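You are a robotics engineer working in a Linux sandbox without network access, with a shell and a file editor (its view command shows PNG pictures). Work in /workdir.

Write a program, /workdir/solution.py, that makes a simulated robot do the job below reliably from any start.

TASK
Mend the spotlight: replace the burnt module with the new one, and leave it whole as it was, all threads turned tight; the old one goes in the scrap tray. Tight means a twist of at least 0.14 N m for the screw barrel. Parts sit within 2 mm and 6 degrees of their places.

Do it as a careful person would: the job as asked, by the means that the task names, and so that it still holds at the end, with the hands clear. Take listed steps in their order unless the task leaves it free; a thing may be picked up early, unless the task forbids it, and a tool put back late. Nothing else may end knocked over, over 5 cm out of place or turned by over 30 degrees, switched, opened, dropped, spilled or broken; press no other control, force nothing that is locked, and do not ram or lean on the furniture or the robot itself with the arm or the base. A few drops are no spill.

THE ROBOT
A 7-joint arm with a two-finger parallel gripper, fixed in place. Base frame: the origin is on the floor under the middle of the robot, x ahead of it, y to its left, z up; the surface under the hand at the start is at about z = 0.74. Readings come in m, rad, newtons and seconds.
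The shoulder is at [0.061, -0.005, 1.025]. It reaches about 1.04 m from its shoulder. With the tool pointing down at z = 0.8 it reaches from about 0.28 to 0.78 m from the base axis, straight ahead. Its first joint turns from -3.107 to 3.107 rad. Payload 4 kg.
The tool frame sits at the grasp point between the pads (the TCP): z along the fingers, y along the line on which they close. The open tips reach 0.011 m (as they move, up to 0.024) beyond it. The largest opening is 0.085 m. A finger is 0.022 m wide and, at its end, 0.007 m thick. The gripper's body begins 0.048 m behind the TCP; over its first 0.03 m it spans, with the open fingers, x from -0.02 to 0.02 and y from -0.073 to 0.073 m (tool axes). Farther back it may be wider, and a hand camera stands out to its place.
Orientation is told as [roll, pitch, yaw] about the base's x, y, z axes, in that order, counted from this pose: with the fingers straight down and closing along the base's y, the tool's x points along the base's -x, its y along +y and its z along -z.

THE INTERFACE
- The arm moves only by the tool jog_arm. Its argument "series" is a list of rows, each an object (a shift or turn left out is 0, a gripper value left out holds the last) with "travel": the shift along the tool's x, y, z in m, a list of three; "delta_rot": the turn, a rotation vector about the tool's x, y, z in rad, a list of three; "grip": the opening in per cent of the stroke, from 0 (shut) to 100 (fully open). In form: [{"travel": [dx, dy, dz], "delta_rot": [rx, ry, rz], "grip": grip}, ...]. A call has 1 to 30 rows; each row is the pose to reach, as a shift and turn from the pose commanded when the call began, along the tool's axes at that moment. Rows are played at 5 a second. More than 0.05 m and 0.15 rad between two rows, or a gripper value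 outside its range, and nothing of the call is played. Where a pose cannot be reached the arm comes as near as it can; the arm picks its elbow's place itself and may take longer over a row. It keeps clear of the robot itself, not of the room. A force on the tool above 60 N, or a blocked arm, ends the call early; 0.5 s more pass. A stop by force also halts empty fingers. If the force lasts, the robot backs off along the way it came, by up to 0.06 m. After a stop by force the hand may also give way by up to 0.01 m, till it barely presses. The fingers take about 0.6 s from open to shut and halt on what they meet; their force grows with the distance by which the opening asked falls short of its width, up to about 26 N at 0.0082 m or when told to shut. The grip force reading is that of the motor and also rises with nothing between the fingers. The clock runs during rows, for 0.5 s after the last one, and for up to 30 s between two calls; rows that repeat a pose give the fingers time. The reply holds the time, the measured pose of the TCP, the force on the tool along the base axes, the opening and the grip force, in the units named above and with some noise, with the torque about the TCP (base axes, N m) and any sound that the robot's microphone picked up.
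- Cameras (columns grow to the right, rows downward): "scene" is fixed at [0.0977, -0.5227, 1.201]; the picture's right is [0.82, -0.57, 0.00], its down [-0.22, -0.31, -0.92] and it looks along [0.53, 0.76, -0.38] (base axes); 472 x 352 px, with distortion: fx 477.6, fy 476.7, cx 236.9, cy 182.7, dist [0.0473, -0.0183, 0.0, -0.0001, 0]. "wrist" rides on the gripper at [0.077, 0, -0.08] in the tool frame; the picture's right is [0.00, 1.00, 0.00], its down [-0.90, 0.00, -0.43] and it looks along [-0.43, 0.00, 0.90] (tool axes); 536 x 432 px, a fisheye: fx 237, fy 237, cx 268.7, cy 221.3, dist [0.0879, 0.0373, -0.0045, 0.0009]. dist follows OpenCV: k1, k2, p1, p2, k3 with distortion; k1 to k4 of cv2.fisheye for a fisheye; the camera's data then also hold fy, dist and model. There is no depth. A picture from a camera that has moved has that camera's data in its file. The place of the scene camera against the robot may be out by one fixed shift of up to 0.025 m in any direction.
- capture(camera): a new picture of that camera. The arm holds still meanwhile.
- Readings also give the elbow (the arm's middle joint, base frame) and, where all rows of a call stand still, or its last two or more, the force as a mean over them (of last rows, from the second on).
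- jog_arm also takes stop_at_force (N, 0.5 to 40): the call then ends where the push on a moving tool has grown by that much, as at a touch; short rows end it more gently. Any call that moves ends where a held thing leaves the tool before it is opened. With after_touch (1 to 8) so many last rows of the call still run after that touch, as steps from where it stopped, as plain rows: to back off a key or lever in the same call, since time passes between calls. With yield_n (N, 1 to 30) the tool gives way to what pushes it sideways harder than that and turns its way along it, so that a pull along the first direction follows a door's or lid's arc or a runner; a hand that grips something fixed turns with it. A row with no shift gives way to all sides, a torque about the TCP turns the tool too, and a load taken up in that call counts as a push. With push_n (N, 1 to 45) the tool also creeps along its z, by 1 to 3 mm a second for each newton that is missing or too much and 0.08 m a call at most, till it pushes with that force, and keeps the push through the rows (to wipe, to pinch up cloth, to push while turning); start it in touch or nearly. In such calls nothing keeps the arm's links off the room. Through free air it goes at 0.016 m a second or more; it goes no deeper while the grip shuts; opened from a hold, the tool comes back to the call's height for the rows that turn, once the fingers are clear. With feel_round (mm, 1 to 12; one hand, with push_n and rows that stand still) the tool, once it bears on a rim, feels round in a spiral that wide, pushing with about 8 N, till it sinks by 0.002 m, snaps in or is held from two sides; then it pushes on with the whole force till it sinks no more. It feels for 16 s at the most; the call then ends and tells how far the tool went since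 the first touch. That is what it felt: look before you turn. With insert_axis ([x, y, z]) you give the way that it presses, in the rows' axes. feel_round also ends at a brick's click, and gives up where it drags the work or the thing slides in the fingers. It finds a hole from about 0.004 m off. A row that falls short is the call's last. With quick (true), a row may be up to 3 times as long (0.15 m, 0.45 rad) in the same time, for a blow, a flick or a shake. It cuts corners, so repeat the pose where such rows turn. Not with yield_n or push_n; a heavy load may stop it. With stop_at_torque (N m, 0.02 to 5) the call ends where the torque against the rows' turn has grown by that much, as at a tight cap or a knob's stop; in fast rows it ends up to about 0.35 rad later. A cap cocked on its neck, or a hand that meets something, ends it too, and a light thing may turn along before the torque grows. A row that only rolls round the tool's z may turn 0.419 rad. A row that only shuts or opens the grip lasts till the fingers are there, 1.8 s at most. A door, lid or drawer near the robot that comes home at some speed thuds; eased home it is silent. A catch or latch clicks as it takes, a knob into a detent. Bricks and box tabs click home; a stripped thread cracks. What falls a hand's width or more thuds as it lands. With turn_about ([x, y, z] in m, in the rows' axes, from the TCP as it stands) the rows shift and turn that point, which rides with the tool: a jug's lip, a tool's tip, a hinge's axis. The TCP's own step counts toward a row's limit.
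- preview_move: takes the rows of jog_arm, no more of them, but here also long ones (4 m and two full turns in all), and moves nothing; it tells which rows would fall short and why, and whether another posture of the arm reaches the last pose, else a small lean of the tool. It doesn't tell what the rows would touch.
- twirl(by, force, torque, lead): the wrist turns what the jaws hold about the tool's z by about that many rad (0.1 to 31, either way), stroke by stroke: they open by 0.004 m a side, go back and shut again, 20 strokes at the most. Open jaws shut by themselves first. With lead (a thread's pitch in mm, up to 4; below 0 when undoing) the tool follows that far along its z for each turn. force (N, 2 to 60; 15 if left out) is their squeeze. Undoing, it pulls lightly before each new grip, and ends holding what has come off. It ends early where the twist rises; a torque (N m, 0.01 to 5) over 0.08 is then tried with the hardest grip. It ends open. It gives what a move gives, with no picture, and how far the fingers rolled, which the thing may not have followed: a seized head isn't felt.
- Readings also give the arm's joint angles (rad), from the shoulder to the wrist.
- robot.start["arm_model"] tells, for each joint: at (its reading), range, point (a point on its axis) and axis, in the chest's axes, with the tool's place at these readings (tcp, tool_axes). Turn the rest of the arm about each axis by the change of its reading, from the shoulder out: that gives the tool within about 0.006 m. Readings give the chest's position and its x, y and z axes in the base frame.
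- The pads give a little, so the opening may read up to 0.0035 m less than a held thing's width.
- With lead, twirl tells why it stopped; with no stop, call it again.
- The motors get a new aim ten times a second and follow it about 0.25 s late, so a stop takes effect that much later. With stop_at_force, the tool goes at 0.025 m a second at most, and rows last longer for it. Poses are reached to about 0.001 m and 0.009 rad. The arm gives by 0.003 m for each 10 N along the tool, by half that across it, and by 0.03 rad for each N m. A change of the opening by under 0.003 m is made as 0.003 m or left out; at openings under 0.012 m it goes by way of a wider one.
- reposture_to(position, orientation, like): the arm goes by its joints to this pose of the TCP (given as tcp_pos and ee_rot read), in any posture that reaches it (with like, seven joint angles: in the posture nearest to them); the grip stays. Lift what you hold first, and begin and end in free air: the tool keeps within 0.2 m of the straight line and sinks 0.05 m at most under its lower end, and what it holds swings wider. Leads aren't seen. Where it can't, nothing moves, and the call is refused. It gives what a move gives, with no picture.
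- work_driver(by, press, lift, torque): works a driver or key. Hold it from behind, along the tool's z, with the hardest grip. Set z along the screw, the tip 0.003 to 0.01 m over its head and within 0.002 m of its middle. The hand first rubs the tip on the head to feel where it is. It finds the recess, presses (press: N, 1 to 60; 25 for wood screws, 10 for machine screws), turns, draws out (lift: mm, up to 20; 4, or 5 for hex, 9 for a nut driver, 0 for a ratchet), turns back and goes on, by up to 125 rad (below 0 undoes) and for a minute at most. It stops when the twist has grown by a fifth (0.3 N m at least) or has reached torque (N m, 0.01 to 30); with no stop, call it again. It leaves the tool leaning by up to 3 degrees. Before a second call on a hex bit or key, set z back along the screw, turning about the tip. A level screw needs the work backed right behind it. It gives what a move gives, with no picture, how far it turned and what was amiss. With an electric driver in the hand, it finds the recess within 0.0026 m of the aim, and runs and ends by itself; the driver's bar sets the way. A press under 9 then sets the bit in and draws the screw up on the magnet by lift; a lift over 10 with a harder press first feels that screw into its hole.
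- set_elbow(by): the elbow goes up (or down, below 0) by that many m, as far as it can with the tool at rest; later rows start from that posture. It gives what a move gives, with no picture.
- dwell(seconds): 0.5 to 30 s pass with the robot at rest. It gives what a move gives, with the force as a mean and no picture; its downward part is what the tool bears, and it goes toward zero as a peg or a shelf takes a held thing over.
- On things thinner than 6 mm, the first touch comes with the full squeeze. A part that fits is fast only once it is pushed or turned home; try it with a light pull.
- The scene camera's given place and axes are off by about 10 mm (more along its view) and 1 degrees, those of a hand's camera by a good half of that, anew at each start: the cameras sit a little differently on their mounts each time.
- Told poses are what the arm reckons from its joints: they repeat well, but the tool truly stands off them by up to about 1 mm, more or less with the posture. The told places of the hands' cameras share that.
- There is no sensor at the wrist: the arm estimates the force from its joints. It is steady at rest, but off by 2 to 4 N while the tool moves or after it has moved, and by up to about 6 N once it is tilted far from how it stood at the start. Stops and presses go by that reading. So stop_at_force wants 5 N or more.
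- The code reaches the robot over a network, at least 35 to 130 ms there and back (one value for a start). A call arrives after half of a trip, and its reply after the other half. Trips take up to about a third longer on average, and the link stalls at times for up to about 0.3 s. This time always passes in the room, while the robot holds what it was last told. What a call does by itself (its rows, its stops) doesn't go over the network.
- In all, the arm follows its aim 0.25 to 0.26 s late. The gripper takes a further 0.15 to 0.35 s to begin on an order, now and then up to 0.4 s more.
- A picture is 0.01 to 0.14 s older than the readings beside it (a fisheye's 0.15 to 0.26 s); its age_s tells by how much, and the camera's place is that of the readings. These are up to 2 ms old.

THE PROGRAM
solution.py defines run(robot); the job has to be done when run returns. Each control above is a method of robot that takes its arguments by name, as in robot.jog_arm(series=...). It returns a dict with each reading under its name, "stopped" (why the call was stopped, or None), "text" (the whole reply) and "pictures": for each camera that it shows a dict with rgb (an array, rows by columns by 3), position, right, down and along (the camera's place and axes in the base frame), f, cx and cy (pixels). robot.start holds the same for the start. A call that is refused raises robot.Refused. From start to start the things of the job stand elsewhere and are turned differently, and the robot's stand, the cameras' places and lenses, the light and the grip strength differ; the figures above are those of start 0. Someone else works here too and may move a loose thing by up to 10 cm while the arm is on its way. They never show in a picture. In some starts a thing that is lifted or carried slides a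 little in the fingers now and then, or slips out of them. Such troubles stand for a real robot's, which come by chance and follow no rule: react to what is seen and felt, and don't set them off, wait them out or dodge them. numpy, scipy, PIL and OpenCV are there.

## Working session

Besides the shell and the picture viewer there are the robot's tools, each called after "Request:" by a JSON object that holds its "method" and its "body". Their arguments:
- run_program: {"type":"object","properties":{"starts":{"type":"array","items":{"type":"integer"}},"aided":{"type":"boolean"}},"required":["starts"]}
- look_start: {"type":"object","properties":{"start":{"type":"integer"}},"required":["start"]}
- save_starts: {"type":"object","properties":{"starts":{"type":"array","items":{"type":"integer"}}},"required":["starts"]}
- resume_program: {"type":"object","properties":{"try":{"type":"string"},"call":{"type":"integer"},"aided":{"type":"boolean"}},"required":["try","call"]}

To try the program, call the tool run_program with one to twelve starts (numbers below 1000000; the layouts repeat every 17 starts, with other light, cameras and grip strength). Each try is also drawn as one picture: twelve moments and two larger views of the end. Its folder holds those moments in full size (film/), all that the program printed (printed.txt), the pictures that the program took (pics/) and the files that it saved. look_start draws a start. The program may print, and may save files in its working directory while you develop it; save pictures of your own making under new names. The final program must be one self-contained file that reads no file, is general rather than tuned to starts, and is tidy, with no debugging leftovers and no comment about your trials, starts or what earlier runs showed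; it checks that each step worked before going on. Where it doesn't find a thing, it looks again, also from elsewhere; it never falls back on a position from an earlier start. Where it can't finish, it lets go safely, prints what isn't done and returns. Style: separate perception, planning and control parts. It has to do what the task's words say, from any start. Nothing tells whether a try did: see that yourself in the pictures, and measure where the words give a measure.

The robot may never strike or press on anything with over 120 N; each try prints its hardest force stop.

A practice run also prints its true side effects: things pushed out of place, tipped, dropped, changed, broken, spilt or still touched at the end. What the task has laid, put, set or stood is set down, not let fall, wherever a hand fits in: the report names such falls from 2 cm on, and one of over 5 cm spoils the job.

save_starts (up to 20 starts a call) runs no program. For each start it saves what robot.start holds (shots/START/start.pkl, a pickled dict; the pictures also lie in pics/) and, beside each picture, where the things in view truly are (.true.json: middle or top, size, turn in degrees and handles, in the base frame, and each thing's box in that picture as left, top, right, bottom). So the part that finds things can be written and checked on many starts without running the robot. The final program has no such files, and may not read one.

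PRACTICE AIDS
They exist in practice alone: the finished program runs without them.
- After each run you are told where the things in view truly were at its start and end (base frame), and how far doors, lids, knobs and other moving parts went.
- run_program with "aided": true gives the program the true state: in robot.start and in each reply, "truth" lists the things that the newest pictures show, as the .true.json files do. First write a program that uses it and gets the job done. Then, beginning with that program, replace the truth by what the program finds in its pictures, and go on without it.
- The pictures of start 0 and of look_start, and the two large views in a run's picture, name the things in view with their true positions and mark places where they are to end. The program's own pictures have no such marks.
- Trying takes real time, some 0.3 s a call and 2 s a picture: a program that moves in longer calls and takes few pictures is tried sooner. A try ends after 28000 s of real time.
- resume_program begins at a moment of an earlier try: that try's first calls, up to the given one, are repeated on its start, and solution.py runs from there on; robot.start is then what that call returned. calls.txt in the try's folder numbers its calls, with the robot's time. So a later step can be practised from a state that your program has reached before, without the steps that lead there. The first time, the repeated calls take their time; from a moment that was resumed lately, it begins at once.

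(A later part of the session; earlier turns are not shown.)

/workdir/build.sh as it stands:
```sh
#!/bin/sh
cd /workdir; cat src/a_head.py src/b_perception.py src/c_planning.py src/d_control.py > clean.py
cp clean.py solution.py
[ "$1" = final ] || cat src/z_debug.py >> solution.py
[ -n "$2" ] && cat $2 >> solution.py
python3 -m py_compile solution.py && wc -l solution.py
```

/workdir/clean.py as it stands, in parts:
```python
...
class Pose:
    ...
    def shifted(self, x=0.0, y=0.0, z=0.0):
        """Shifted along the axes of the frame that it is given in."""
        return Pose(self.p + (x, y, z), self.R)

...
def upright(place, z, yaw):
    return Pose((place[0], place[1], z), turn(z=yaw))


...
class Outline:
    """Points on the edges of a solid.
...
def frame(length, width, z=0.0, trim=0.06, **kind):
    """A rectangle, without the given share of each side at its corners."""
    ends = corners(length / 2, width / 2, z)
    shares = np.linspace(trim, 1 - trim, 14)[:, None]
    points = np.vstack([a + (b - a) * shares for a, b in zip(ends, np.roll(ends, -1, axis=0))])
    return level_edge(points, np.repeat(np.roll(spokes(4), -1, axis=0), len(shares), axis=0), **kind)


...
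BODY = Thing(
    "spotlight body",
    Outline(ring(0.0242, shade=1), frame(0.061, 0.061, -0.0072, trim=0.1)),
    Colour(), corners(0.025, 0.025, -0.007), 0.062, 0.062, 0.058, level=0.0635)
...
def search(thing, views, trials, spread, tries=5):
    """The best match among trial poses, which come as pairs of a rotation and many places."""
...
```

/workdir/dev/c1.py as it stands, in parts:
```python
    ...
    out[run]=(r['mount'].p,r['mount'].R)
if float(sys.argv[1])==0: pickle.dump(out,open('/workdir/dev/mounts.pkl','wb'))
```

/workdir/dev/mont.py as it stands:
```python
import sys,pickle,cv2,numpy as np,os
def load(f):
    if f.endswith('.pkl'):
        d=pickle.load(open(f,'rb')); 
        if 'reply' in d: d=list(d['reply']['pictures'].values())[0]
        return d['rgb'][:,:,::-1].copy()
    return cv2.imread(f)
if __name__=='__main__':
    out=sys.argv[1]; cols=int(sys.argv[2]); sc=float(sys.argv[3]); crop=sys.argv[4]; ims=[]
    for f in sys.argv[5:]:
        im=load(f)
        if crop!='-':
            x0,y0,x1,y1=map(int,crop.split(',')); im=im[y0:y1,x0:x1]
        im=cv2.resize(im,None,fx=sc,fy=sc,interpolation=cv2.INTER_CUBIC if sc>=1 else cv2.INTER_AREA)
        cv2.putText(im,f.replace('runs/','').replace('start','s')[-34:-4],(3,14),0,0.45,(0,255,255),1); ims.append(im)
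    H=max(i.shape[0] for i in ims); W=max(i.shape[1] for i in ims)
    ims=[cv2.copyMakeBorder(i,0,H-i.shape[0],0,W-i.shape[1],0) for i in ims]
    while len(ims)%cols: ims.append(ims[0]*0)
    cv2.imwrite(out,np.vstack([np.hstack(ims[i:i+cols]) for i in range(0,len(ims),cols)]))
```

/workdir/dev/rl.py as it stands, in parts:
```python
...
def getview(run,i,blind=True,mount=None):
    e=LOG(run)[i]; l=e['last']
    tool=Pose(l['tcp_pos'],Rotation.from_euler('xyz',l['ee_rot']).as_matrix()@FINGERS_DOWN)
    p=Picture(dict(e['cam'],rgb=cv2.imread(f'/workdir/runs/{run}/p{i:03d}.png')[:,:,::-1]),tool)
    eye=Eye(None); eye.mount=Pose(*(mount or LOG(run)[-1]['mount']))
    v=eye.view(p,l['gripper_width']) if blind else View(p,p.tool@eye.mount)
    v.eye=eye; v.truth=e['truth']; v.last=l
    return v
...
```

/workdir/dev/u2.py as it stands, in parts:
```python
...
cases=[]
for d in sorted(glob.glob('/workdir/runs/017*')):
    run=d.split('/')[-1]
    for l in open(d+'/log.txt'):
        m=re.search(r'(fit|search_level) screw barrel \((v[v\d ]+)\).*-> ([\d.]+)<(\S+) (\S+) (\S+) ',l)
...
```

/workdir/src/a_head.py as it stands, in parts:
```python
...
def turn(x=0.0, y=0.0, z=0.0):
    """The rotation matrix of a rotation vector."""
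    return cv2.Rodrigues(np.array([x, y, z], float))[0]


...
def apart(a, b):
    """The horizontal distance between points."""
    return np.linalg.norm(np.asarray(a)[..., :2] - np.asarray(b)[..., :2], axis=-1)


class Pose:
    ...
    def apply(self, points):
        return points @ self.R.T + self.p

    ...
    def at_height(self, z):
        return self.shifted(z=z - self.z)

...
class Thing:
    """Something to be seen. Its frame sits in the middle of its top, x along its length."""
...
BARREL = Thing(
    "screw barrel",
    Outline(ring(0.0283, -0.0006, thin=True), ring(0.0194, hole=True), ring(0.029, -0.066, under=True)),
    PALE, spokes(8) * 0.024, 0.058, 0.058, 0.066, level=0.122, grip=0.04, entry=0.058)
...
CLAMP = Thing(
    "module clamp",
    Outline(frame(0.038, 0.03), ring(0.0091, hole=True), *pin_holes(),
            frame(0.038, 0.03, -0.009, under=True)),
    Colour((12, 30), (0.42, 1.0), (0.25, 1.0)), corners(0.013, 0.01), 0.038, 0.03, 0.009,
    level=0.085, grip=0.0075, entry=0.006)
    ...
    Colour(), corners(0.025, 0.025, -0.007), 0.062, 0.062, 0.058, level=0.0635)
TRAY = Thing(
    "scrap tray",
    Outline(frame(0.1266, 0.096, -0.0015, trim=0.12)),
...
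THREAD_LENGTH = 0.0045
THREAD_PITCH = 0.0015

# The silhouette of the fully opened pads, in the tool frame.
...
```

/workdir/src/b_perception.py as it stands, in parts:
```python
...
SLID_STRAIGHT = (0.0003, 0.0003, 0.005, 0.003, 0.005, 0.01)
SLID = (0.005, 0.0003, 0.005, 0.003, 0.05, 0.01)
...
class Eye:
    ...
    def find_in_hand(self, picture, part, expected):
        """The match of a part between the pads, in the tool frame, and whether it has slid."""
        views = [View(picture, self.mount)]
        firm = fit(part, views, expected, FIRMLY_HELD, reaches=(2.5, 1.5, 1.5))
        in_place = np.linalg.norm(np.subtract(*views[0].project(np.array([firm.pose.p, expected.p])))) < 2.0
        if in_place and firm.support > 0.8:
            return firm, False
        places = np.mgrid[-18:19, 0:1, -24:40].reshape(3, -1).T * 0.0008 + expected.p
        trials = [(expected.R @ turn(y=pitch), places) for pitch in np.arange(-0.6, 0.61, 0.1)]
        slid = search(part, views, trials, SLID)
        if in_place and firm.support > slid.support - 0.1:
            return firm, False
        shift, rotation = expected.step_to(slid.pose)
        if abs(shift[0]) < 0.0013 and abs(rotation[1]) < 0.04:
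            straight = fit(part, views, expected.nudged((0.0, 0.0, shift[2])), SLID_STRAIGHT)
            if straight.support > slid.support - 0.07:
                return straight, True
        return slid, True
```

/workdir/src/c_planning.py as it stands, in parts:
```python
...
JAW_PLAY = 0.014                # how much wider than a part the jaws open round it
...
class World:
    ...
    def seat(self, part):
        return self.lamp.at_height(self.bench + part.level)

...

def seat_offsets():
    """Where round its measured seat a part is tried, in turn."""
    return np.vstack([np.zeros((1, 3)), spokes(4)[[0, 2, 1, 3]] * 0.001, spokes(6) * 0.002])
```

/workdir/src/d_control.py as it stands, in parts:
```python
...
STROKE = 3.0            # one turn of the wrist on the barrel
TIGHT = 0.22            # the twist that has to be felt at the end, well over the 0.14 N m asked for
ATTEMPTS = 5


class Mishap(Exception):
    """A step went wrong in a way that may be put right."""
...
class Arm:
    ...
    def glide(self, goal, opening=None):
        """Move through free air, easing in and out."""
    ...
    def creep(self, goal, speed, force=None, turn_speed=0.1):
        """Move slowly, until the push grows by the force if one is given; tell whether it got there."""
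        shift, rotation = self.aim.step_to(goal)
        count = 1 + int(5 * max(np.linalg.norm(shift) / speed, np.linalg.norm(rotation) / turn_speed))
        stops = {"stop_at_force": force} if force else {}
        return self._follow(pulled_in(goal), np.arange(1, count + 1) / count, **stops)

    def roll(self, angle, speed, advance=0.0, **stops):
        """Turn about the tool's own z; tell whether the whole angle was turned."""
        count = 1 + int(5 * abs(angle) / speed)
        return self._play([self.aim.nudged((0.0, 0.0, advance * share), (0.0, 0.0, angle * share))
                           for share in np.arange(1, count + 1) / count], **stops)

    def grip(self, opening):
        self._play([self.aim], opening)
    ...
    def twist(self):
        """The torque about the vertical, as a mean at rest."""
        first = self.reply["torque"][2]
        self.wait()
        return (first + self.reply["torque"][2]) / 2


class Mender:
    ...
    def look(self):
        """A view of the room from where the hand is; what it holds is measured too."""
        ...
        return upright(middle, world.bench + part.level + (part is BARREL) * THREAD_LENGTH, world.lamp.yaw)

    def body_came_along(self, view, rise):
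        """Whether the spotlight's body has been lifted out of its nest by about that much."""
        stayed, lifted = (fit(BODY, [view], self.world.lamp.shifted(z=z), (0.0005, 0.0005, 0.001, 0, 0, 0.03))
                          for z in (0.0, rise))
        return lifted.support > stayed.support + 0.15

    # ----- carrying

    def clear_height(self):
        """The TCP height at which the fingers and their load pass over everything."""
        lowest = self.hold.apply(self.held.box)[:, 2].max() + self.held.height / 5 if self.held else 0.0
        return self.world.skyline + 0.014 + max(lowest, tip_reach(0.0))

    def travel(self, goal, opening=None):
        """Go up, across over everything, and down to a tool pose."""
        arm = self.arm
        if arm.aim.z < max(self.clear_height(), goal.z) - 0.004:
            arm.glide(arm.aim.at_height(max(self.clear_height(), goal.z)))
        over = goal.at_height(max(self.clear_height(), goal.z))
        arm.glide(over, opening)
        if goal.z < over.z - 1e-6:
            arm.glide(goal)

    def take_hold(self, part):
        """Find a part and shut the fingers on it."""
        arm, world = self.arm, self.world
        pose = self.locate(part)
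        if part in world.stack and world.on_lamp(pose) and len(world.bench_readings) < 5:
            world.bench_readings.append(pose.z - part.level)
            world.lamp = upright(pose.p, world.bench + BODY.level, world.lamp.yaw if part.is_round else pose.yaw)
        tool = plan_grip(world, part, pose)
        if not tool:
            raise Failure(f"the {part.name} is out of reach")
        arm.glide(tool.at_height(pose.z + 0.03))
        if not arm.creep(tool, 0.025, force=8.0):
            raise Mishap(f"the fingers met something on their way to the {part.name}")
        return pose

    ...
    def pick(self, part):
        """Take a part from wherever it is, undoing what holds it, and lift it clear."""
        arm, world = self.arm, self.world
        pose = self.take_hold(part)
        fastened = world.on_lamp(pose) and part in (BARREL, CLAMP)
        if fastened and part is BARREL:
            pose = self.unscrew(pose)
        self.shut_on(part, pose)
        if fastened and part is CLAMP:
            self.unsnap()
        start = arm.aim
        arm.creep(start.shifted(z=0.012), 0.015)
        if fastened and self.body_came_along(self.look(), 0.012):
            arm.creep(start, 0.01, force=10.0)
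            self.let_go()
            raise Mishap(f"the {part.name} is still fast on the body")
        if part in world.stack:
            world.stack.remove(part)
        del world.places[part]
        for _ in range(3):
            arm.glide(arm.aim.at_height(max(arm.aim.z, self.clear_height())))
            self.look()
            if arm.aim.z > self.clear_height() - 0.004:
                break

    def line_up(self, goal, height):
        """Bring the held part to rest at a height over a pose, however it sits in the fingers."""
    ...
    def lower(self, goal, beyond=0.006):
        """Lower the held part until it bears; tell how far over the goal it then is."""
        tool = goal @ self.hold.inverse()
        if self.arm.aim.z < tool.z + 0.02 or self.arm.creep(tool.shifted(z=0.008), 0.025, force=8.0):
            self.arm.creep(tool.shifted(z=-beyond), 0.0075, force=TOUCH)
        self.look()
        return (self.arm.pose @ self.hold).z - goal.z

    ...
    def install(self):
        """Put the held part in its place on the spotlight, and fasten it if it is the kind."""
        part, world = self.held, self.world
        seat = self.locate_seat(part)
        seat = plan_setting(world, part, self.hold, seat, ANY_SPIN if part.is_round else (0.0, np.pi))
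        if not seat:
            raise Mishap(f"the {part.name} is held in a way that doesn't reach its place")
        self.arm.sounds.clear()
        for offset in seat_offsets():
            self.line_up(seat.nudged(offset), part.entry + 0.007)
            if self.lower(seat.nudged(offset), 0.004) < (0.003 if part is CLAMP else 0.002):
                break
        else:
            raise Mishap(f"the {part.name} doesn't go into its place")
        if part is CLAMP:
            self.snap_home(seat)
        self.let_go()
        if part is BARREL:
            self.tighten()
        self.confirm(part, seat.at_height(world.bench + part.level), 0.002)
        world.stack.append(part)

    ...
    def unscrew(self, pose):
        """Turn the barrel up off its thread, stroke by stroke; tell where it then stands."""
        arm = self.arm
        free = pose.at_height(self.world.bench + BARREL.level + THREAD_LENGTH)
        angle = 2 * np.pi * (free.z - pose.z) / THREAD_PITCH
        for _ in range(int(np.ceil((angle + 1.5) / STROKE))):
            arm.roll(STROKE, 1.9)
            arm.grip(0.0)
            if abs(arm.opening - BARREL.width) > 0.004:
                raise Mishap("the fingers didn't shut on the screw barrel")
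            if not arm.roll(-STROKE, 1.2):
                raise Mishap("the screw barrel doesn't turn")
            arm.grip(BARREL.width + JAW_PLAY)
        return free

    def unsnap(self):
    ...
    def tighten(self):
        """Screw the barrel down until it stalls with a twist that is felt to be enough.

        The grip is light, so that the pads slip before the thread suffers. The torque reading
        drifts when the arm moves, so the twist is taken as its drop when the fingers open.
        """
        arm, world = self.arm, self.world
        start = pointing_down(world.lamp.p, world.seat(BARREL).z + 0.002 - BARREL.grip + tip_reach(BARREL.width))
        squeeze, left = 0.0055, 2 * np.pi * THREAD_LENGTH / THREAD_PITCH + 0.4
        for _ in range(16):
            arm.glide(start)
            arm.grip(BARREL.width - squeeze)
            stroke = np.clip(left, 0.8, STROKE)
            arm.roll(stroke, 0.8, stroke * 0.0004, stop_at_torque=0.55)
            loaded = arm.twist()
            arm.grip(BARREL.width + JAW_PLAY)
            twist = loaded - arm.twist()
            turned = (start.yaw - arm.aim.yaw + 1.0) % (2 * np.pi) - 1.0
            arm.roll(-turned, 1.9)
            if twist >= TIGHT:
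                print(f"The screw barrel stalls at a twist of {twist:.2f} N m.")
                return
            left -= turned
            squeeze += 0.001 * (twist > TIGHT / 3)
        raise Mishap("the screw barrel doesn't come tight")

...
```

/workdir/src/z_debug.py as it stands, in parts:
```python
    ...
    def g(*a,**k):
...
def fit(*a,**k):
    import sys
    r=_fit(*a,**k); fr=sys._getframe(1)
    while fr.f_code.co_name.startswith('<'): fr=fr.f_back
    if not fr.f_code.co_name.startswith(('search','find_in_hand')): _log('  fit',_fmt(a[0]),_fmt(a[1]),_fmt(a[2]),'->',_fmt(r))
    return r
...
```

View /workdir/v/a.png

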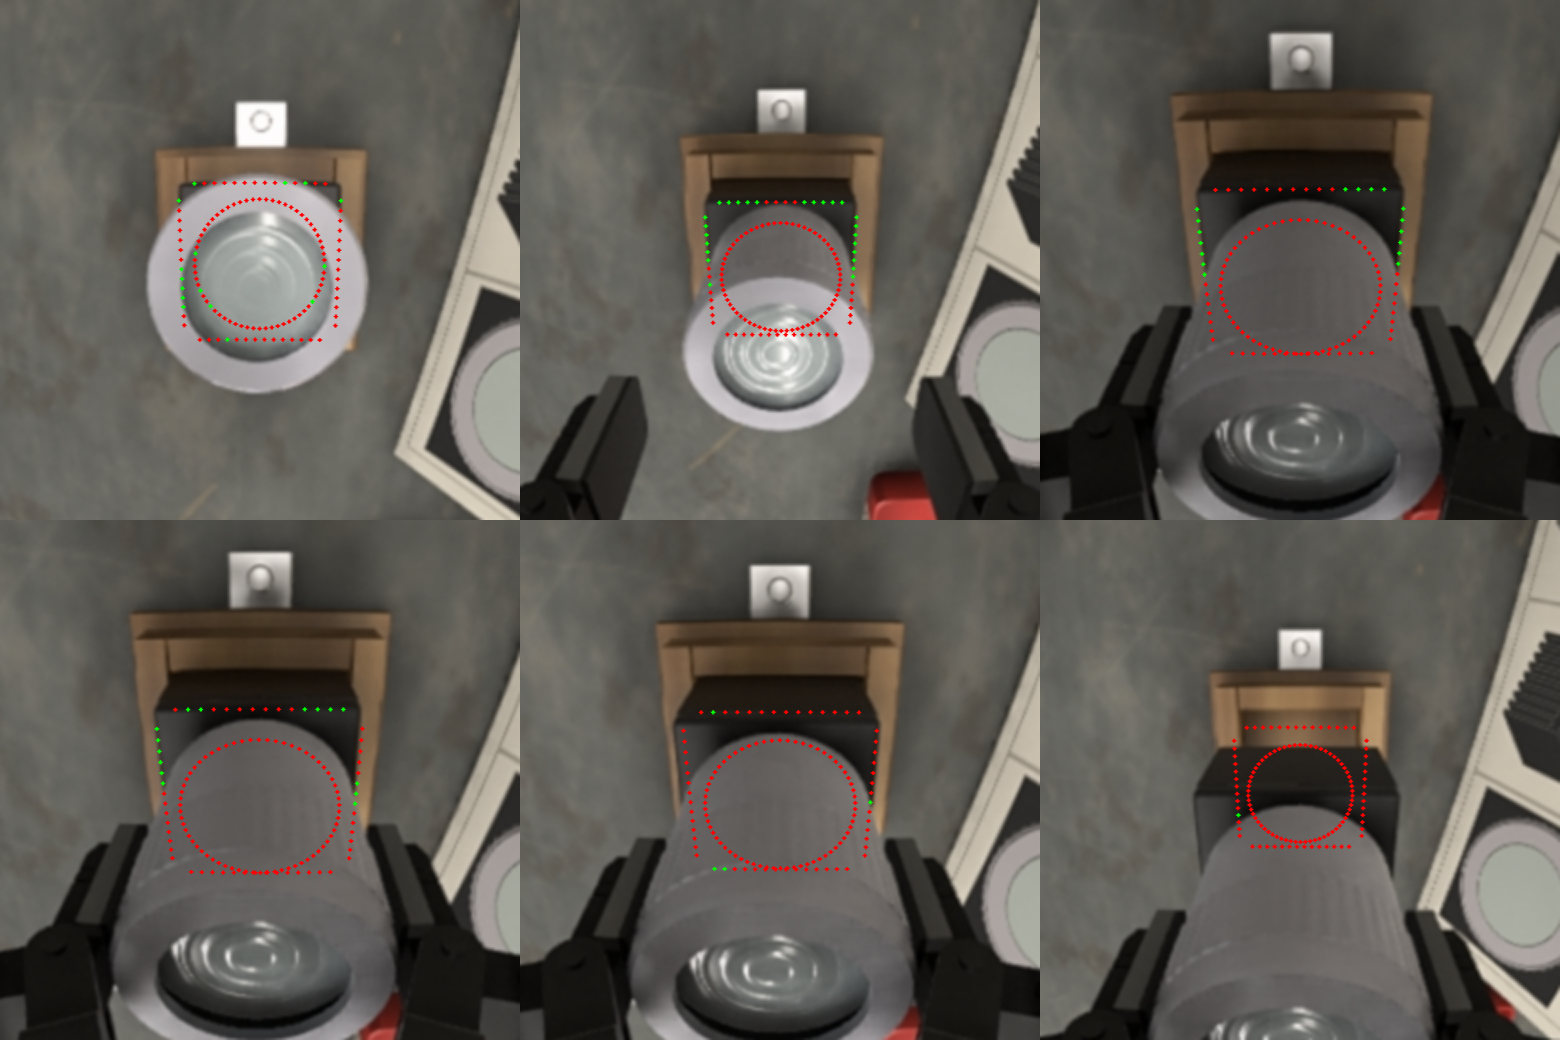

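```bash
cd /workdir && cat > dev/u4.py <<'E'
from rl import *
import re,dataclasses
BLOCK=dataclasses.replace(BODY,outline=Outline(frame(0.061, 0.061, -0.0072, trim=0.05, shade=-1)))
ims=[]
for d in sorted(glob.glob('/workdir/runs/017*')+glob.glob('/workdir/runs/020*')):
    run=d.split('/')[-1]; L=open(d+'/log.txt').read().split('\n'); out=[]
    for i,l in enumerate(L):
        m=re.search(r'> body_came_along  v(\d+)',l)
        if m:
            q=re.search(r'<(\S+) (\S+) (\S+) y(\S+)',L[i+1]); g=upright([float(q[1])/1e3,float(q[2])/1e3],float(q[3])/1e3,np.radians(float(q[4])))
            v=getview(run,int(m[1]))
            r=fit(BLOCK,[v],g.shifted(z=0.006),(0.0007,0.0007,0.01,0,0,0.03),(4,3,2,1.5))
            out.append(f"{'B' if 'barrel' in L[i-1] else 'c'} {r.support:.2f} {1000*(r.pose.z-g.z):.1f} |")
    print(run,*out)
E
cd dev; python3 u4.py
```

```text
017_start0 B 0.23 -0.7 | c 0.44 0.5 |
017_start1 B 0.39 2.2 | c 0.45 2.3 |
017_start2 B 0.18 0.5 | c 0.68 -1.5 |
017_start3 B 0.38 -1.7 | c 0.42 -0.4 |
020_start100 B 0.29 -0.9 | c 0.44 -1.6 | B 0.23 -0.3 | B 0.32 -1.2 |
020_start101 B 0.25 0.4 | c 0.44 -0.5 |
020_start102 B 0.36 -1.4 | c 0.44 -0.4 | B 0.25 -0.8 |
020_start103 B 0.25 -0.7 | c 0.49 -0.1 |
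020_start104 B 0.21 -0.1 | c 0.43 -1.0 |
020_start105 B 0.23 -0.8 | c 0.46 0.7 |
020_start106 B 0.23 -0.6 | c 0.43 -0.6 |
020_start107 B 0.45 -1.6 | c 0.41 -0.0 |
020_start108 B 0.36 -1.8 | c 0.44 -0.4 | B 0.23 0.3 | B 0.38 -1.3 | B 0.32 -1.4 | B 0.25 -0.5 |
020_start109 B 0.30 -1.9 | c 0.47 -0.7 |
020_start110 B 0.27 -0.1 | c 0.45 0.2 | B 0.39 8.2 |
020_start111 B 0.25 -0.8 | c 0.50 -0.2 |
```

```bash
cd /workdir && cat > dev/ev.py <<'E'
import sys,re
import numpy as np
from collections import defaultdict
sup=defaultdict(list)
for f in sys.argv[1:]:
    out=[]; fn=''; lows=0
    for l in open(f):
        m=re.search(r'> (\w+)',l[:40])
        if m: fn=m[1]
        m=re.search(r'find_in_hand  (p\d+) (\w+ \w+) <(\S+) (\S+) (\S+) \S+ t(\S+)> -> \(([\d.]+)<(\S+) (\S+) (\S+) \S+ t(\S+)> (\w+)',l)
        if m:
            sup['hand',m[2]].append((float(m[7]),f.split('/')[1][4:],m[1]))
            d=[float(m[8+i])-float(m[3+i]) for i in range(4)]
            if m[12]=='True' and max(map(abs,d))>0.5: out.append(f"{m[1]} {m[2].split()[1]}@{fn} dx{d[0]:.1f} dz{d[2]:.1f} dt{d[3]:.1f};")
        m=re.search(r'(fit|search_level) (\w+ \w+) \((v[v\d ]+)\).*-> ([\d.]+)<',l)
        if m and fn not in('look_twice','body_came_along'): sup[fn if m[1]!='fit' else 'fit',m[2]].append((float(m[4]),f.split('/')[1][4:],m[3]))
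        m=re.search(r'= lower -> (\S+)',l)
        if m and float(m[1])>0.0018: out.append(f"high {float(m[1])*1000:.1f}@{l.split()[1]};")
        if '!!' in l: out.append('\n   '+l.strip()[:110])
        m=re.search(r'HEARD (.*?)  ',l)
        if m and m[1] not in('pop','snap'): out.append('HEARD '+m[1][:30])
    print(f.split('/')[1],*out)
for k,v in sorted(sup.items()):
    v.sort()
    if v[0][0]<0.8: print(k,len(v),*[f"{a}:{b[5:]}/{c}" for a,b,c in v[:5]])
E
python3 dev/ev.py runs/020*/log.txt runs/017*/log.txt | grep -v '!!'
```

```text
020_start100 p12 barrel@shut_on dx-0.0 dz0.9 dt-0.2; high 5.7@c241; high 6.6@c248; 
020_start101
020_start102 p43 module@shut_on dx-1.6 dz2.5 dt-2.2; high 5.9@c232; high 6.5@c239; high 6.6@c246; high 6.9@c253; 
020_start103 p45 module@shut_on dx-2.1 dz2.3 dt-0.9;
020_start104 p43 module@shut_on dx-0.6 dz3.9 dt-3.2; p46 module@lower dx0.1 dz-1.3 dt2.4; high 6.6@c232; high 7.6@c239;
020_start105 p10 barrel@shut_on dx0.1 dz1.3 dt-0.2;
020_start106 p8 barrel@shut_on dx0.0 dz1.2 dt0.0; high 2.2@c206;
020_start107 high 2.0@c159;
020_start108 p8 barrel@shut_on dx0.0 dz1.1 dt0.0; 
020_start109 p25 cup@shut_on dx-0.1 dz-1.8 dt0.1; high 2.0@c159;
020_start110 
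020_start111
017_start0 p8 barrel@shut_on dx0.0 dz1.4 dt0.0; p44 module@sight dx-0.1 dz2.4 dt0.0;
017_start1 p10 barrel@shut_on dx0.1 dz-1.0 dt-0.3; p44 module@shut_on dx-2.6 dz2.5 dt-0.6; p72 cup@sight dx0.1 dz-3.1 dt-0.2; high 6.1@c238; p75 cup@line_up dx0.1 dz-3.9 dt-0.1; high 7.0@c247; high 6.7@c254; high 7.7@c261; p98 barrel@line_up dx0.0 dz5.3 dt0.0;
017_start2 p8 barrel@shut_on dx0.0 dz0.9 dt-0.4; p28 cup@line_up dx-0.2 dz-1.3 dt-0.3; p46 module@line_up dx-0.1 dz2.1 dt-0.1; p72 cup@sight dx-0.1 dz-5.6 dt-0.3; 
017_start3
('fit', 'burnt module') 16 0.67:104/v40 v41 0.73:100/v44 v45 0.74:111/v42 v43 0.76:107/v40 v41 0.76:109/v40 v41
('fit', 'module clamp') 33 0.0:108/v57 v58 0.86:101/v31 v32 0.9:100/v35 v36 0.9:104/v31 v32 0.9:2/v32 v33
('fit', 'screw barrel') 44 0.51:2/v96 v97 0.52:2/v105 v106 0.54:2/v84 v85 0.55:2/v88 v89 0.56:2/v92 v93
('hand', 'burnt module') 81 0.64:106/p42 0.64:107/p42 0.65:2/p44 0.68:100/p47 0.68:104/p45
('hand', 'frosted lens') 160 0.74:110/p79 0.77:100/p85 0.78:100/p88 0.78:104/p17 0.79:103/p82
('hand', 'screw barrel') 236 0.56:110/p101 0.59:110/p100 0.59:110/p102 0.59:110/p103 0.64:110/p99
('sight', 'burnt module') 32 0.76:100/v44 0.76:111/v42 0.76:2/v41 0.79:104/v40 0.79:105/v42
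('sight', 'frosted lens') 55 0.0:110/v96 0.89:101/v86 0.92:101/v15 0.94:100/v102 0.94:100/v110
('sight', 'screw barrel') 45 0.16:2/v100 0.73:2/v96 0.74:2/v84 0.75:2/v6 0.79:0/v6
('sight', 'spotlight body') 32 0.76:104/v61 0.79:109/v61 0.82:111/v63 0.83:101/v61 0.84:110/v63
```

```bash
cd /workdir && grep -A22 "> move  burnt" runs/020_start104/log.txt | cut -c1-190 | tail -16;  sed -n '/locate_seat  reflector/,/confirm/p' runs/020_start102/log.txt | cut -c1-200;  sed -n '/locate_seat  reflector/,/confirm/p' runs/020_start104/log.txt | grep -v find_in | cut -c1-200; grep -B8 -A12 "fit module clamp (v57 v58" runs/020_start108/log.txt | cut -c1-200
```

```text
 196.8 c141      = plan_grip  burnt module <592.4 79.7 816.2 y-90.4 t0.0> -> <592.4 79.7 834.1 y-90.4 t180.0>
 199.8 c144        fit burnt module (v40 v41) <592.4 79.7 816.2 y-90.4 t0.0> -> 0.67<592.4 79.7 815.9 y-90.4 t0.0>
 199.8 c144     = locate -> <592.4 79.7 815.9 y-90.4 t0.0>
 199.8 c144     = plan_grip  burnt module <592.4 79.7 815.9 y-90.4 t0.0> -> <592.4 79.7 833.8 y-90.4 t180.0>
 202.3 c146        . jog_arm {'stop_at_force': 8.0} [591.5  79.7 833.3] [0.0, 0.001, -1.576] F [0.7, -0.1, -0.9] T [0.06, -0.01, 0.19] w 0.0416 0.1   
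 202.3 c146    = take_hold -> <592.4 79.7 815.9 y-90.4 t0.0>
 202.3 c146    > shut_on  burnt module <592.4 79.7 815.9 y-90.4 t0.0>
 204.1 c147        . jog_arm {} [592.2  79.4 833.8] [0.0, 0.001, -1.576] F [0.1, -0.1, -0.3] T [0.07, -0.11, 0.01] w 0.028 26.0   
 204.1 c148     = find_in_hand  p42 burnt module <0.2 0.0 17.9 y-0.0 t180.0> -> (0.70<0.2 -0.1 18.1 y0.1 t180.0> False)
 207.2 c151    = find_in_hand  p43 burnt module <0.2 -0.1 18.1 y0.1 t180.0> -> (0.70<-0.4 -0.1 22.0 y0.1 t176.8> True)
 207.2 c151   > scrap 
 207.2 c151    > locate_tray 
 207.2 c151     > sight  scrap tray <574.1 -152.0 767.7 y-129.1 t0.0>
 210.6 c153      = find_in_hand  p44 burnt module <-0.4 -0.1 22.0 y0.1 t176.8> -> (0.74<-0.2 -0.1 22.1 y0.1 t176.8> False)
 210.6 c153      = search_level scrap tray (v44) 0.7677 [ 0.5741 -0.152   0.7677] 0.0200 (..) -> 1.00<573.1 -159.1 767.8 y-129.1 t0.0>
 210.6 c153     = sight -> (<573.1 -159.1 767.8 y-129.1 t0.0> v44)
 294.8 c224    > locate_seat  reflector cup
 294.8 c224     > sight  module clamp <642.6 130.0 825.7 y-91.0 t0.0>
 297.9 c226      = find_in_hand  p70 reflector cup <-0.0 -0.0 10.5 y0.0 t179.9> -> (0.94<0.0 -0.0 10.4 y0.0 t179.8> False)
 297.9 c226      = search_level module clamp (v70) 0.8257 [0.6426 0.13   0.8257] 0.0200 (..) -> 0.95<643.5 130.7 825.8 y-90.8 t0.0>
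 297.9 c226     = sight -> (<643.5 130.7 825.8 y-90.8 t0.0> v70)
 297.9 c226    = locate_seat -> <643.5 130.7 849.7 y-91.0 t0.0>
 297.9 c226    = plan_setting  reflector cup <-0.0 -0.0 10.5 y0.0 t179.9> <643.5 130.7 849.7 y-91.0 t0.0> [..] -> <643.5 130.7 849.7 y-91.0 t0.0>
 297.9 c226    > line_up  <643.5 130.7 849.7 y-91.0 t0.0> 0.0140
 300.8 c229     = find_in_hand  p71 reflector cup <-0.0 -0.0 10.5 y0.0 t179.9> -> (0.91<0.0 -0.0 10.4 y0.0 t179.8> False)
 300.8 c229    = line_up -> v71
 300.8 c229    > lower  <643.5 130.7 849.7 y-91.0 t0.0> 0.0040
 302.1 c230        . jog_arm {'stop_at_force': 8.0} [643.2 131.1 868.3] [-0.002, 0.0, -1.592] F [-0.3, -0.5, 0.6] T [0.18, -0.06, 0.1] w 0.0463 32.9   
 303.8 c231        . jog_arm {'stop_at_force': 6.0} [643.2 130.6 866. ] [-0.002, 0.0, -1.592] F [-0.5, -0.1, 0.5] T [0.14, -0.01, 0.08] w 0.0463 33.7  stopped in row 6: the force on the tool changed b
 303.8 c232     = find_in_hand  p72 reflector cup <-0.0 -0.0 10.5 y0.0 t179.9> -> (0.90<0.0 -0.0 10.4 y0.0 t179.8> False)
 303.8 c232    = lower -> 0.0059
 303.8 c232    > line_up  <643.5 129.7 849.7 y-91.0 t0.0> 0.0140
 307.4 c236     = find_in_hand  p73 reflector cup <-0.0 -0.0 10.5 y0.0 t179.9> -> (0.92<0.0 -0.0 10.4 y0.0 t179.8> False)
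 307.4 c236    = line_up -> v73
 307.4 c236    > lower  <643.5 129.7 849.7 y-91.0 t0.0> 0.0040
 308.7 c237        . jog_arm {'stop_at_force': 8.0} [643.6 129.3 867.4] [0.004, -0.005, -1.583] F [-0.6, 0.6, -0.8] T [0.03, -0.08, 0.05] w 0.0463 33.9   
 310.3 c238        . jog_arm {'stop_at_force': 6.0} [643.4 129.5 866.6] [0.004, -0.005, -1.583] F [-0.4, 0.5, 0.4] T [0.0, 0.05, 0.04] w 0.0463 33.7  stopped in row 5: the force on the tool changed by
 310.3 c239     = find_in_hand  p74 reflector cup <-0.0 -0.0 10.5 y0.0 t179.9> -> (0.87<-0.0 -0.0 10.4 y0.0 t179.8> False)
 310.3 c239    = lower -> 0.0065
 310.3 c239    > line_up  <643.5 131.7 849.7 y-91.0 t0.0> 0.0140
 313.9 c243     = find_in_hand  p75 reflector cup <-0.0 -0.0 10.5 y0.0 t179.9> -> (0.91<0.0 -0.0 10.4 y0.0 t179.8> False)
 313.9 c243    = line_up -> v75
 313.9 c243    > lower  <643.5 131.7 849.7 y-91.0 t0.0> 0.0040
 315.2 c244        . jog_arm {'stop_at_force': 8.0} [643.3 131.7 867.8] [-0.003, 0.0, -1.592] F [1.5, -0.2, 1.4] T [0.15, 0.25, 0.21] w 0.0463 33.8   
 317.0 c245        . jog_arm {'stop_at_force': 6.0} [643.3 132.1 866.7] [-0.003, 0.0, -1.592] F [1.0, -0.4, 2.1] T [0.19, 0.19, 0.24] w 0.0463 33.8  stopped in row 6: the force on the tool changed by 
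 317.0 c246     = find_in_hand  p76 reflector cup <-0.0 -0.0 10.5 y0.0 t179.9> -> (0.88<-0.0 -0.0 10.4 y0.0 t179.8> False)
 317.0 c246    = lower -> 0.0066
 317.0 c246    > line_up  <644.5 130.7 849.7 y-91.0 t0.0> 0.0140
 320.6 c250     = find_in_hand  p77 reflector cup <-0.0 -0.0 10.5 y0.0 t179.9> -> (0.91<0.0 -0.0 10.4 y0.0 t179.8> False)
 320.6 c250    = line_up -> v77
 320.6 c250    > lower  <644.5 130.7 849.7 y-91.0 t0.0> 0.0040
 321.9 c251        . jog_arm {'stop_at_force': 8.0} [644.3 130.8 867.8] [0.002, -0.007, -1.592] F [0.5, -0.1, -0.3] T [0.08, -0.07, 0.05] w 0.0463 33.3   
 323.5 c252        . jog_arm {'stop_at_force': 6.0} [644.6 130.9 867. ] [0.002, -0.005, -1.592] F [0.2, 0.2, 0.5] T [0.05, 0.0, 0.03] w 0.0463 33.9  stopped in row 5: the force on the tool changed by 
 323.5 c253     = find_in_hand  p78 reflector cup <-0.0 -0.0 10.5 y0.0 t179.9> -> (0.89<-0.0 -0.0 10.4 y0.0 t179.8> False)
 323.5 c253    = lower -> 0.0069
 323.5 c253    > line_up  <642.5 130.7 849.7 y-91.0 t0.0> 0.0140
 327.1 c257     = find_in_hand  p79 reflector cup <-0.0 -0.0 10.5 y0.0 t179.9> -> (0.90<0.0 -0.0 10.4 y0.0 t179.8> False)
 327.1 c257    = line_up -> v79
 327.1 c257    > lower  <642.5 130.7 849.7 y-91.0 t0.0> 0.0040
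 328.4 c258        . jog_arm {'stop_at_force': 8.0} [642.7 130.3 867.5] [-0.006, 0.0, -1.583] F [0.1, -0.2, -0.2] T [0.02, -0.1, 0.08] w 0.0463 33.3   
 331.1 c259        . jog_arm {'stop_at_force': 6.0} [642.6 130.5 859.8] [-0.006, 0.0, -1.583] F [-0.3, -0.3, 0.5] T [0.11, -0.21, 0.05] w 0.0463 33.3  stopped in row 9: the force on the tool changed b
 331.1 c260     = find_in_hand  p80 reflector cup <-0.0 -0.0 10.5 y0.0 t179.9> -> (0.91<0.0 -0.0 10.4 y0.0 t179.8> False)
 331.1 c260    = lower -> -0.0003
 331.1 c260    > let_go 
 332.4 c261        . jog_arm {} [642.6 130.5 859.8] [-0.006, 0.0, -1.583] F [-0.3, -0.3, -0.1] T [0.12, -0.25, 0.07] w 0.0601 0.1   
 332.4 c261    = let_go -> <642.5 130.5 849.3 y-90.7 t0.3>
 332.4 c261    > confirm  reflector cup <643.5 130.7 849.7 y-91.0 t0.0> 0.0020
 294.5 c224    > locate_seat  reflector cup
 294.5 c224     > sight  module clamp <592.4 79.5 825.3 y-91.8 t0.0>
 297.6 c226      = search_level module clamp (v70) 0.8253 [0.5924 0.0795 0.8253] 0.0200 (..) -> 0.95<592.4 79.8 825.4 y-92.0 t0.0>
 297.6 c226     = sight -> (<592.4 79.8 825.4 y-92.0 t0.0> v70)
 297.6 c226    = locate_seat -> <592.4 79.8 849.3 y-91.8 t0.0>
 297.6 c226    = plan_setting  reflector cup <-0.0 0.0 9.8 y-0.0 t179.9> <592.4 79.8 849.3 y-91.8 t0.0> [..] -> <592.4 79.8 849.3 y-91.8 t0.0>
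 297.6 c226    > line_up  <592.4 79.8 849.3 y-91.8 t0.0> 0.0140
 300.6 c229    = line_up -> v71
 300.6 c229    > lower  <592.4 79.8 849.3 y-91.8 t0.0> 0.0040
 301.9 c230        . jog_arm {'stop_at_force': 8.0} [593.   79.7 866.8] [0.007, -0.002, -1.609] F [0.4, 1.7, 0.0] T [-0.29, 0.07, -0.01] w 0.0464 25.7   
 303.4 c231        . jog_arm {'stop_at_force': 6.0} [593.   79.9 865.7] [0.007, -0.002, -1.609] F [-0.4, 1.3, 1.1] T [-0.21, -0.01, -0.01] w 0.0464 26.2  stopped in row 5: the force on the tool change
 303.4 c232    = lower -> 0.0066
 303.4 c232    > line_up  <592.4 78.8 849.3 y-91.8 t0.0> 0.0140
 307.1 c236    = line_up -> v73
 307.1 c236    > lower  <592.4 78.8 849.3 y-91.8 t0.0> 0.0040
 308.4 c237        . jog_arm {'stop_at_force': 8.0} [591.8  79.1 866.8] [-0.003, 0.0, -1.6] F [-0.3, 0.0, 1.6] T [0.23, -0.07, 0.1] w 0.0464 25.2   
 309.9 c238        . jog_arm {'stop_at_force': 6.0} [592.7  78.7 866.7] [-0.002, 0.0, -1.6] F [-0.6, 0.0, 1.7] T [0.13, -0.05, 0.11] w 0.0464 25.8  stopped in row 5: the force on the tool changed by a
 309.9 c239    = lower -> 0.0076
 309.9 c239    > line_up  <592.4 80.8 849.3 y-91.8 t0.0> 0.0140
 313.5 c243    = line_up -> v75
 313.5 c243    > lower  <592.4 80.8 849.3 y-91.8 t0.0> 0.0040
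 314.8 c244        . jog_arm {'stop_at_force': 8.0} [592.5  81.2 866.5] [-0.003, 0.0, -1.6] F [-0.6, 0.0, 2.2] T [-0.06, -0.12, 0.18] w 0.0464 25.7   
 317.1 c245        . jog_arm {'stop_at_force': 6.0} [592.1  81.  859.9] [-0.002, 0.0, -1.6] F [-0.1, -0.9, 2.2] T [0.07, -0.11, 0.14] w 0.0464 25.6  stopped in row 8: the force on the tool changed by 
 317.1 c246    = lower -> 0.0008
 317.1 c246    > let_go 
 318.4 c247        . jog_arm {} [592.1  81.  859.9] [-0.002, 0.0, -1.6] F [-0.1, -0.7, 1.5] T [0.09, -0.1, 0.15] w 0.06 0.1   
 318.4 c247    = let_go -> <592.1 81.0 850.1 y-91.7 t0.2>
 318.4 c247    > confirm  reflector cup <592.4 79.8 849.3 y-91.8 t0.0> 0.0020
 262.6 c186  > move  module clamp install
 262.6 c186   > pick  module clamp
 262.6 c186    > take_hold  module clamp
 262.6 c186     > locate  module clamp
 262.6 c186      > sight  module clamp <467.6 5.5 748.8 y-89.9 t0.0>
 267.2 c189       = search_level module clamp (v57) 0.7488 [0.4676 0.0055 0.7488] 0.0200 (..) -> 1.00<467.6 6.0 748.8 y-89.9 t0.0>
 267.2 c189      = sight -> (<467.6 6.0 748.8 y-89.9 t0.0> v57)
 267.2 c189      = plan_grip  module clamp <467.6 6.0 748.8 y-89.9 t0.0> -> <467.6 6.0 765.7 y-89.9 t180.0>
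 270.6 c192        fit module clamp (v57 v58) <467.6 6.0 748.8 y-89.9 t0.0> -> 0.00<467.7 6.2 752.1 y-89.9 t0.0>
 270.6 c192      > look_twice  [0.4676 0.0055 1.08  ] 0.9405
 276.1 c197      = look_twice -> (v59 v60)
 276.1 c197      = search_level module clamp (v59 v60) 0.7500 [0.4676 0.0055 0.7488] 0.2500 -> 0.99<441.5 -51.1 748.6 y-90.2 t0.0>
 276.1 c197      = search_level module clamp (v59 v60) 0.8300 [0.4676 0.0055 0.7488] 0.2500 -> 0.05<453.5 -2.6 818.7 y-89.9 t0.0>
 276.1 c197      > sight  module clamp <441.5 -51.1 748.6 y-90.2 t0.0>
 278.9 c199       = search_level module clamp (v61) 0.7486 [ 0.4415 -0.0511  0.7486] 0.0200 (..) -> 1.00<441.3 -51.7 748.7 y-90.2 t0.0>
 278.9 c199      = sight -> (<441.3 -51.7 748.7 y-90.2 t0.0> v61)
 278.9 c199      = plan_grip  module clamp <441.3 -51.7 748.7 y-90.2 t0.0> -> <441.3 -51.7 765.7 y-90.2 t180.0>
 282.3 c202        fit module clamp (v61 v62) <441.3 -51.7 748.7 y-90.2 t0.0> -> 1.00<441.3 -51.7 749.0 y-90.2 t0.0>
 282.3 c202     = locate -> <441.3 -51.7 749.0 y-90.2 t0.0>
 282.3 c202     = plan_grip  module clamp <441.3 -51.7 749.0 y-90.2 t0.0> -> <441.3 -51.7 765.7 y-90.2 t180.0>
 284.8 c204        . jog_arm {'stop_at_force': 8.0} [441.  -51.6 765.5] [-0.002, -0.002, -1.578] F [0.3, -1.2, -1.0] T [0.21, 0.01, -0.03] w 0.0449 0.1   
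```

```bash
cd /workdir && python3 dev/mont.py v/a.png 4 2 170,110,370,330 runs/020_start104/p04{0,1,2,3}.png runs/020_start103/p04{2,3,4,5}.png runs/020_start108/p05{7,8,9}.png runs/020_start108/p060.png
```

```text
(no output)
```

View /workdir/v/a.png

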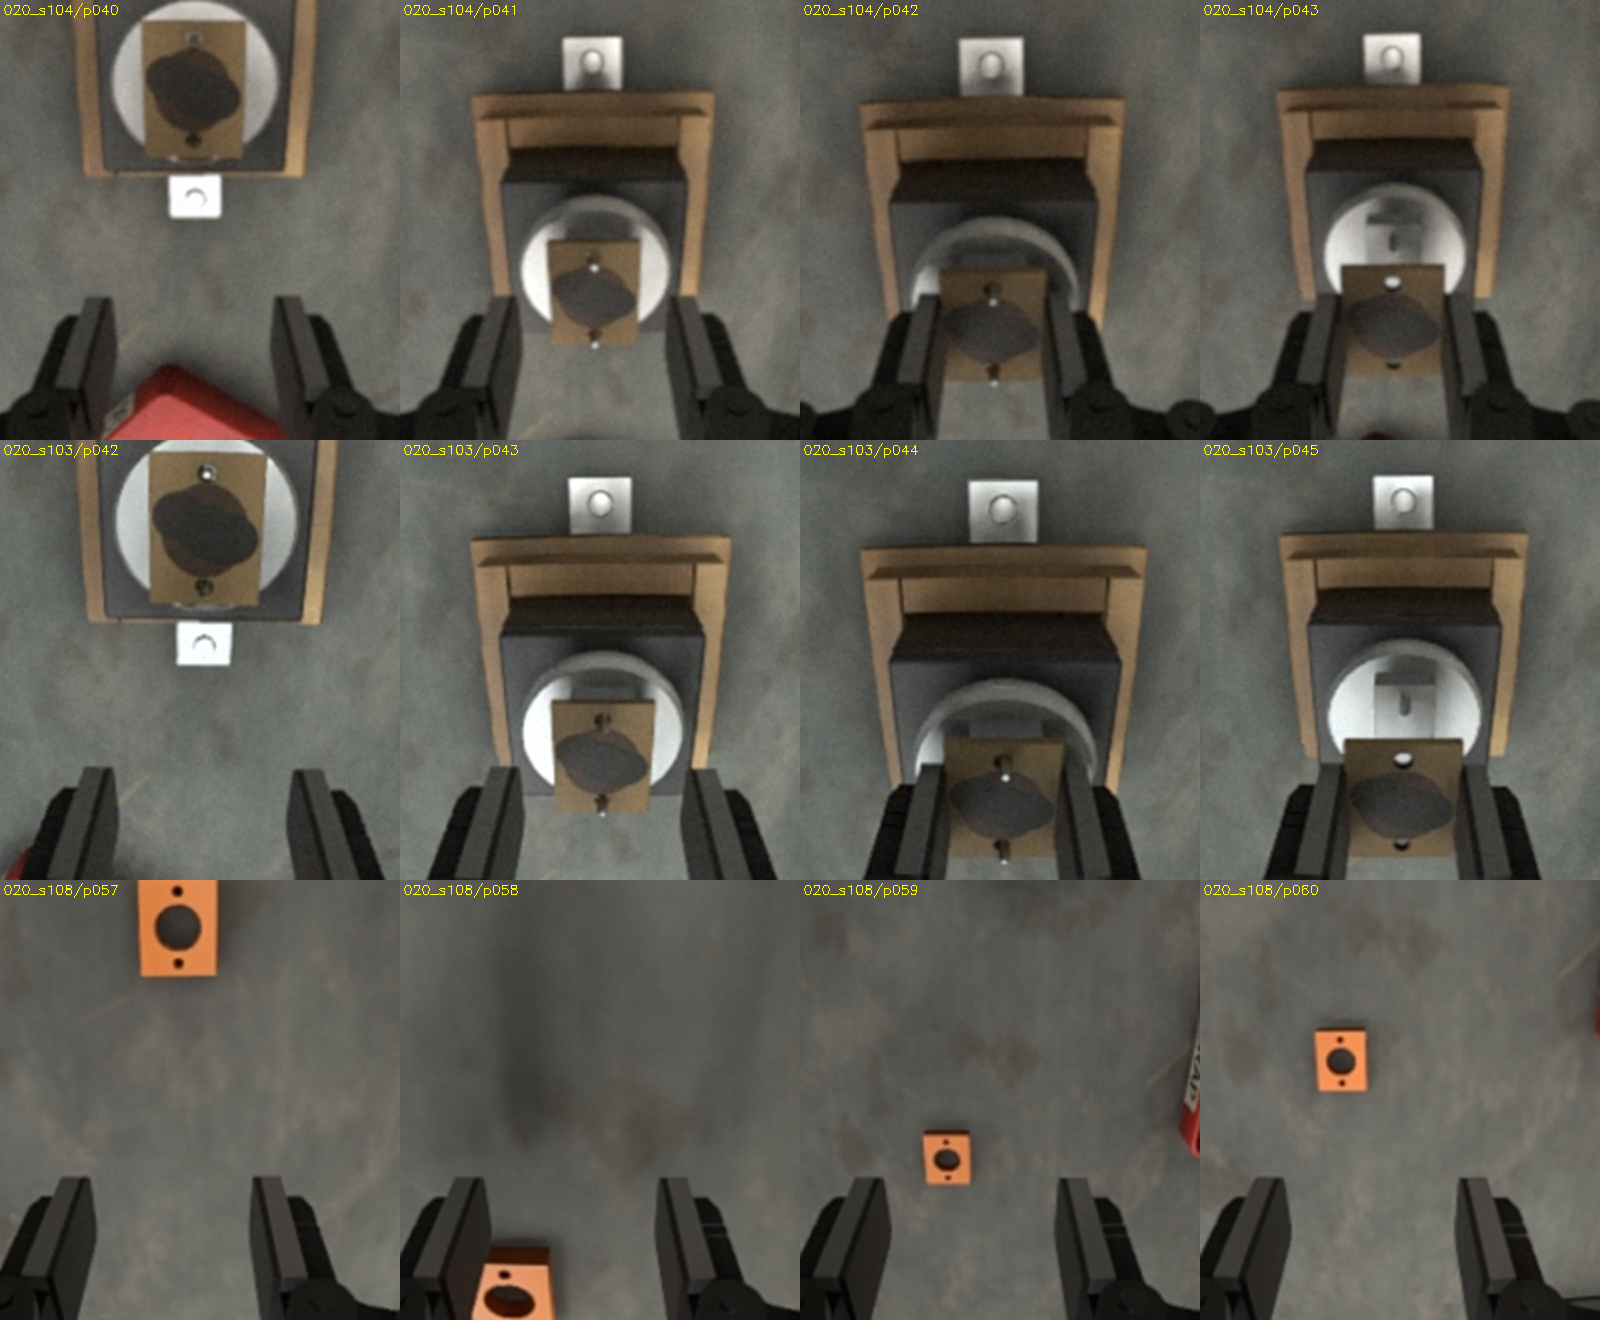

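```bash
cd /workdir && cat > dev/ed.py <<'E'
class Ed:
    def __init__(s,f): s.f='/workdir/src/'+f; s.t=open(s.f).read()
    def rep(s,a,b):
        assert s.t.count(a)==1,(s.t.count(a),a); s.t=s.t.replace(a,b); return s
    def cut(s,a,b,new):
        assert s.t.count(a)==1,(s.t.count(a),a)
        i=s.t.index(a); j=s.t.index(b,i+1) if b else len(s.t); s.t=s.t[:i]+new+s.t[j:]; return s
    def save(s): open(s.f,'w').write(s.t)
E
python3 - <<'E'
import sys; sys.path.insert(0,'/workdir/dev')
from ed import Ed
e=Ed('a_head.py')
e.rep('''TRAY = Thing(
''','''BLOCK = Thing(
    "body's block", Outline(frame(0.061, 0.061, -0.0072, shade=-1)), BODY.colour, BODY.probes)
TRAY = Thing(
''').rep('''THREAD_PITCH = 0.0015
''','''THREAD_ANGLE = 6 * np.pi
''').save()
e=Ed('b_perception.py')
e.cut('        places = np.mgrid[-18:19',None,'''        places = np.mgrid[-18:19, 0:1, -24:40].reshape(3, -1).T * 0.0008
        straight = search(part, views, [(expected.R, expected.p + places[places[:, 0] == 0])], SLID_STRAIGHT, 2)
        trials = [(turn(y=pitch) @ expected.R, expected.p + places) for pitch in np.arange(-0.6, 0.61, 0.1)]
        anyhow = search(part, views, trials, SLID)
        if in_place and firm.support > max(straight.support - 0.1, anyhow.support - 0.2):
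            return firm, False
        return straight if straight.support > anyhow.support - 0.12 else anyhow, True


''').save()
e=Ed('c_planning.py')
e.cut('def seat_offsets',None,'''def likeliest_offset(misses):
    """Where a seat most likely is against its measured place, given the offsets that missed it."""
    offsets = np.mgrid[-15:16, -15:16, 0:1].reshape(3, -1).T * 0.0002
    belief = np.exp(-(np.linalg.norm(offsets, axis=1) / 0.0013) ** 2)
    for miss in misses:
        belief *= 1 - 0.9 * np.exp(-(apart(offsets, miss) / 0.0009) ** 2)
    return offsets[belief.argmax()]


''').save()
e=Ed('d_control.py')
e.cut('    def body_came_along','    # ----- carrying','''    def body_rise(self):
        """How far the spotlight's body is lifted in its nest, up to about 12 mm."""
        guess, spread = self.world.lamp.shifted(z=0.006), (0.0007, 0.0007, 0.01, 0.0, 0.0, 0.03)
        return fit(BLOCK, [self.look()], guess, spread, reaches=(4.0, 3.0, 2.0, 1.5)).pose.z - self.world.lamp.z

''')
e.rep("self.body_came_along(self.look(), 0.012)","self.body_rise() > 0.005")
e.rep('''        if goal.z < over.z - 1e-6:
            arm.glide(goal)
''','''        if goal.z < over.z - 1e-6 and not arm.creep(goal, 0.025, force=10.0):
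            raise Mishap("the hand met something on its way down")
''')
e.cut('        for offset in seat_offsets():','        if part is CLAMP:','''        misses = []
        while True:
            goal = seat.shifted(*likeliest_offset(misses))
            self.line_up(goal, part.entry + 0.007)
            if self.lower(goal, 0.004) < 0.003:
                break
            misses.append(self.arm.pose.apply(self.hold.p) - seat.p)
            if len(misses) > 15:
                raise Mishap(f"the {part.name} doesn't go into its place")
''')
e.cut('        free = pose.at_height(self.world.bench + BARREL.level + THREAD_LENGTH)','            arm.roll(STROKE, 1.9)','''        for _ in range(int(np.ceil((THREAD_ANGLE + 1.5) / STROKE))):
''')
e.rep("        return free\n","        return pose.at_height(self.world.bench + BARREL.level + THREAD_LENGTH)\n")
e.cut('        squeeze, left = 0.0055','        raise Mishap("the screw barrel doesn\'t come tight")','''        squeeze, left, twists = 0.005, THREAD_ANGLE + 0.4, [0.0]
        for _ in range(22):
            stroke = np.clip(left, 0.5, STROKE)
            arm.glide(start)
            arm.grip(BARREL.width - squeeze)
            arm.roll(stroke, 0.8, stroke * 0.0004)
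            loaded, grip_force = arm.twist(), arm.reply["finger_force"]
            arm.grip(BARREL.width + JAW_PLAY)
            twists.append(loaded - arm.twist())
            arm.roll(-stroke, 1.9)
            if min(twists[-2:]) >= TIGHT:
                print(f"The screw barrel stalls at a twist of {np.mean(twists[-2:]):.2f} N m.")
                return
            left -= stroke
            squeeze = np.clip(squeeze + (TIGHTENING_GRIP - grip_force) * 0.00015, 0.004, 0.009)
''')
e.rep('''ATTEMPTS = 5
''','''TIGHTENING_GRIP = 22.0
ATTEMPTS = 5
''')
e.rep('''    def roll(self, angle, speed, advance=0.0, **stops):''','''    def roll(self, angle, speed, advance=0.0):''')
e.rep('''for share in np.arange(1, count + 1) / count], **stops)

    def grip''','''for share in np.arange(1, count + 1) / count])

    def grip''')
e.rep('''            raise Mishap(f"the fingers met something on their way to the {part.name}")
''','''            raise Mishap(f"the fingers met something on their way to the {part.name}")
''')
e.save()
E
./build.sh
```

```text
1277 solution.py
```

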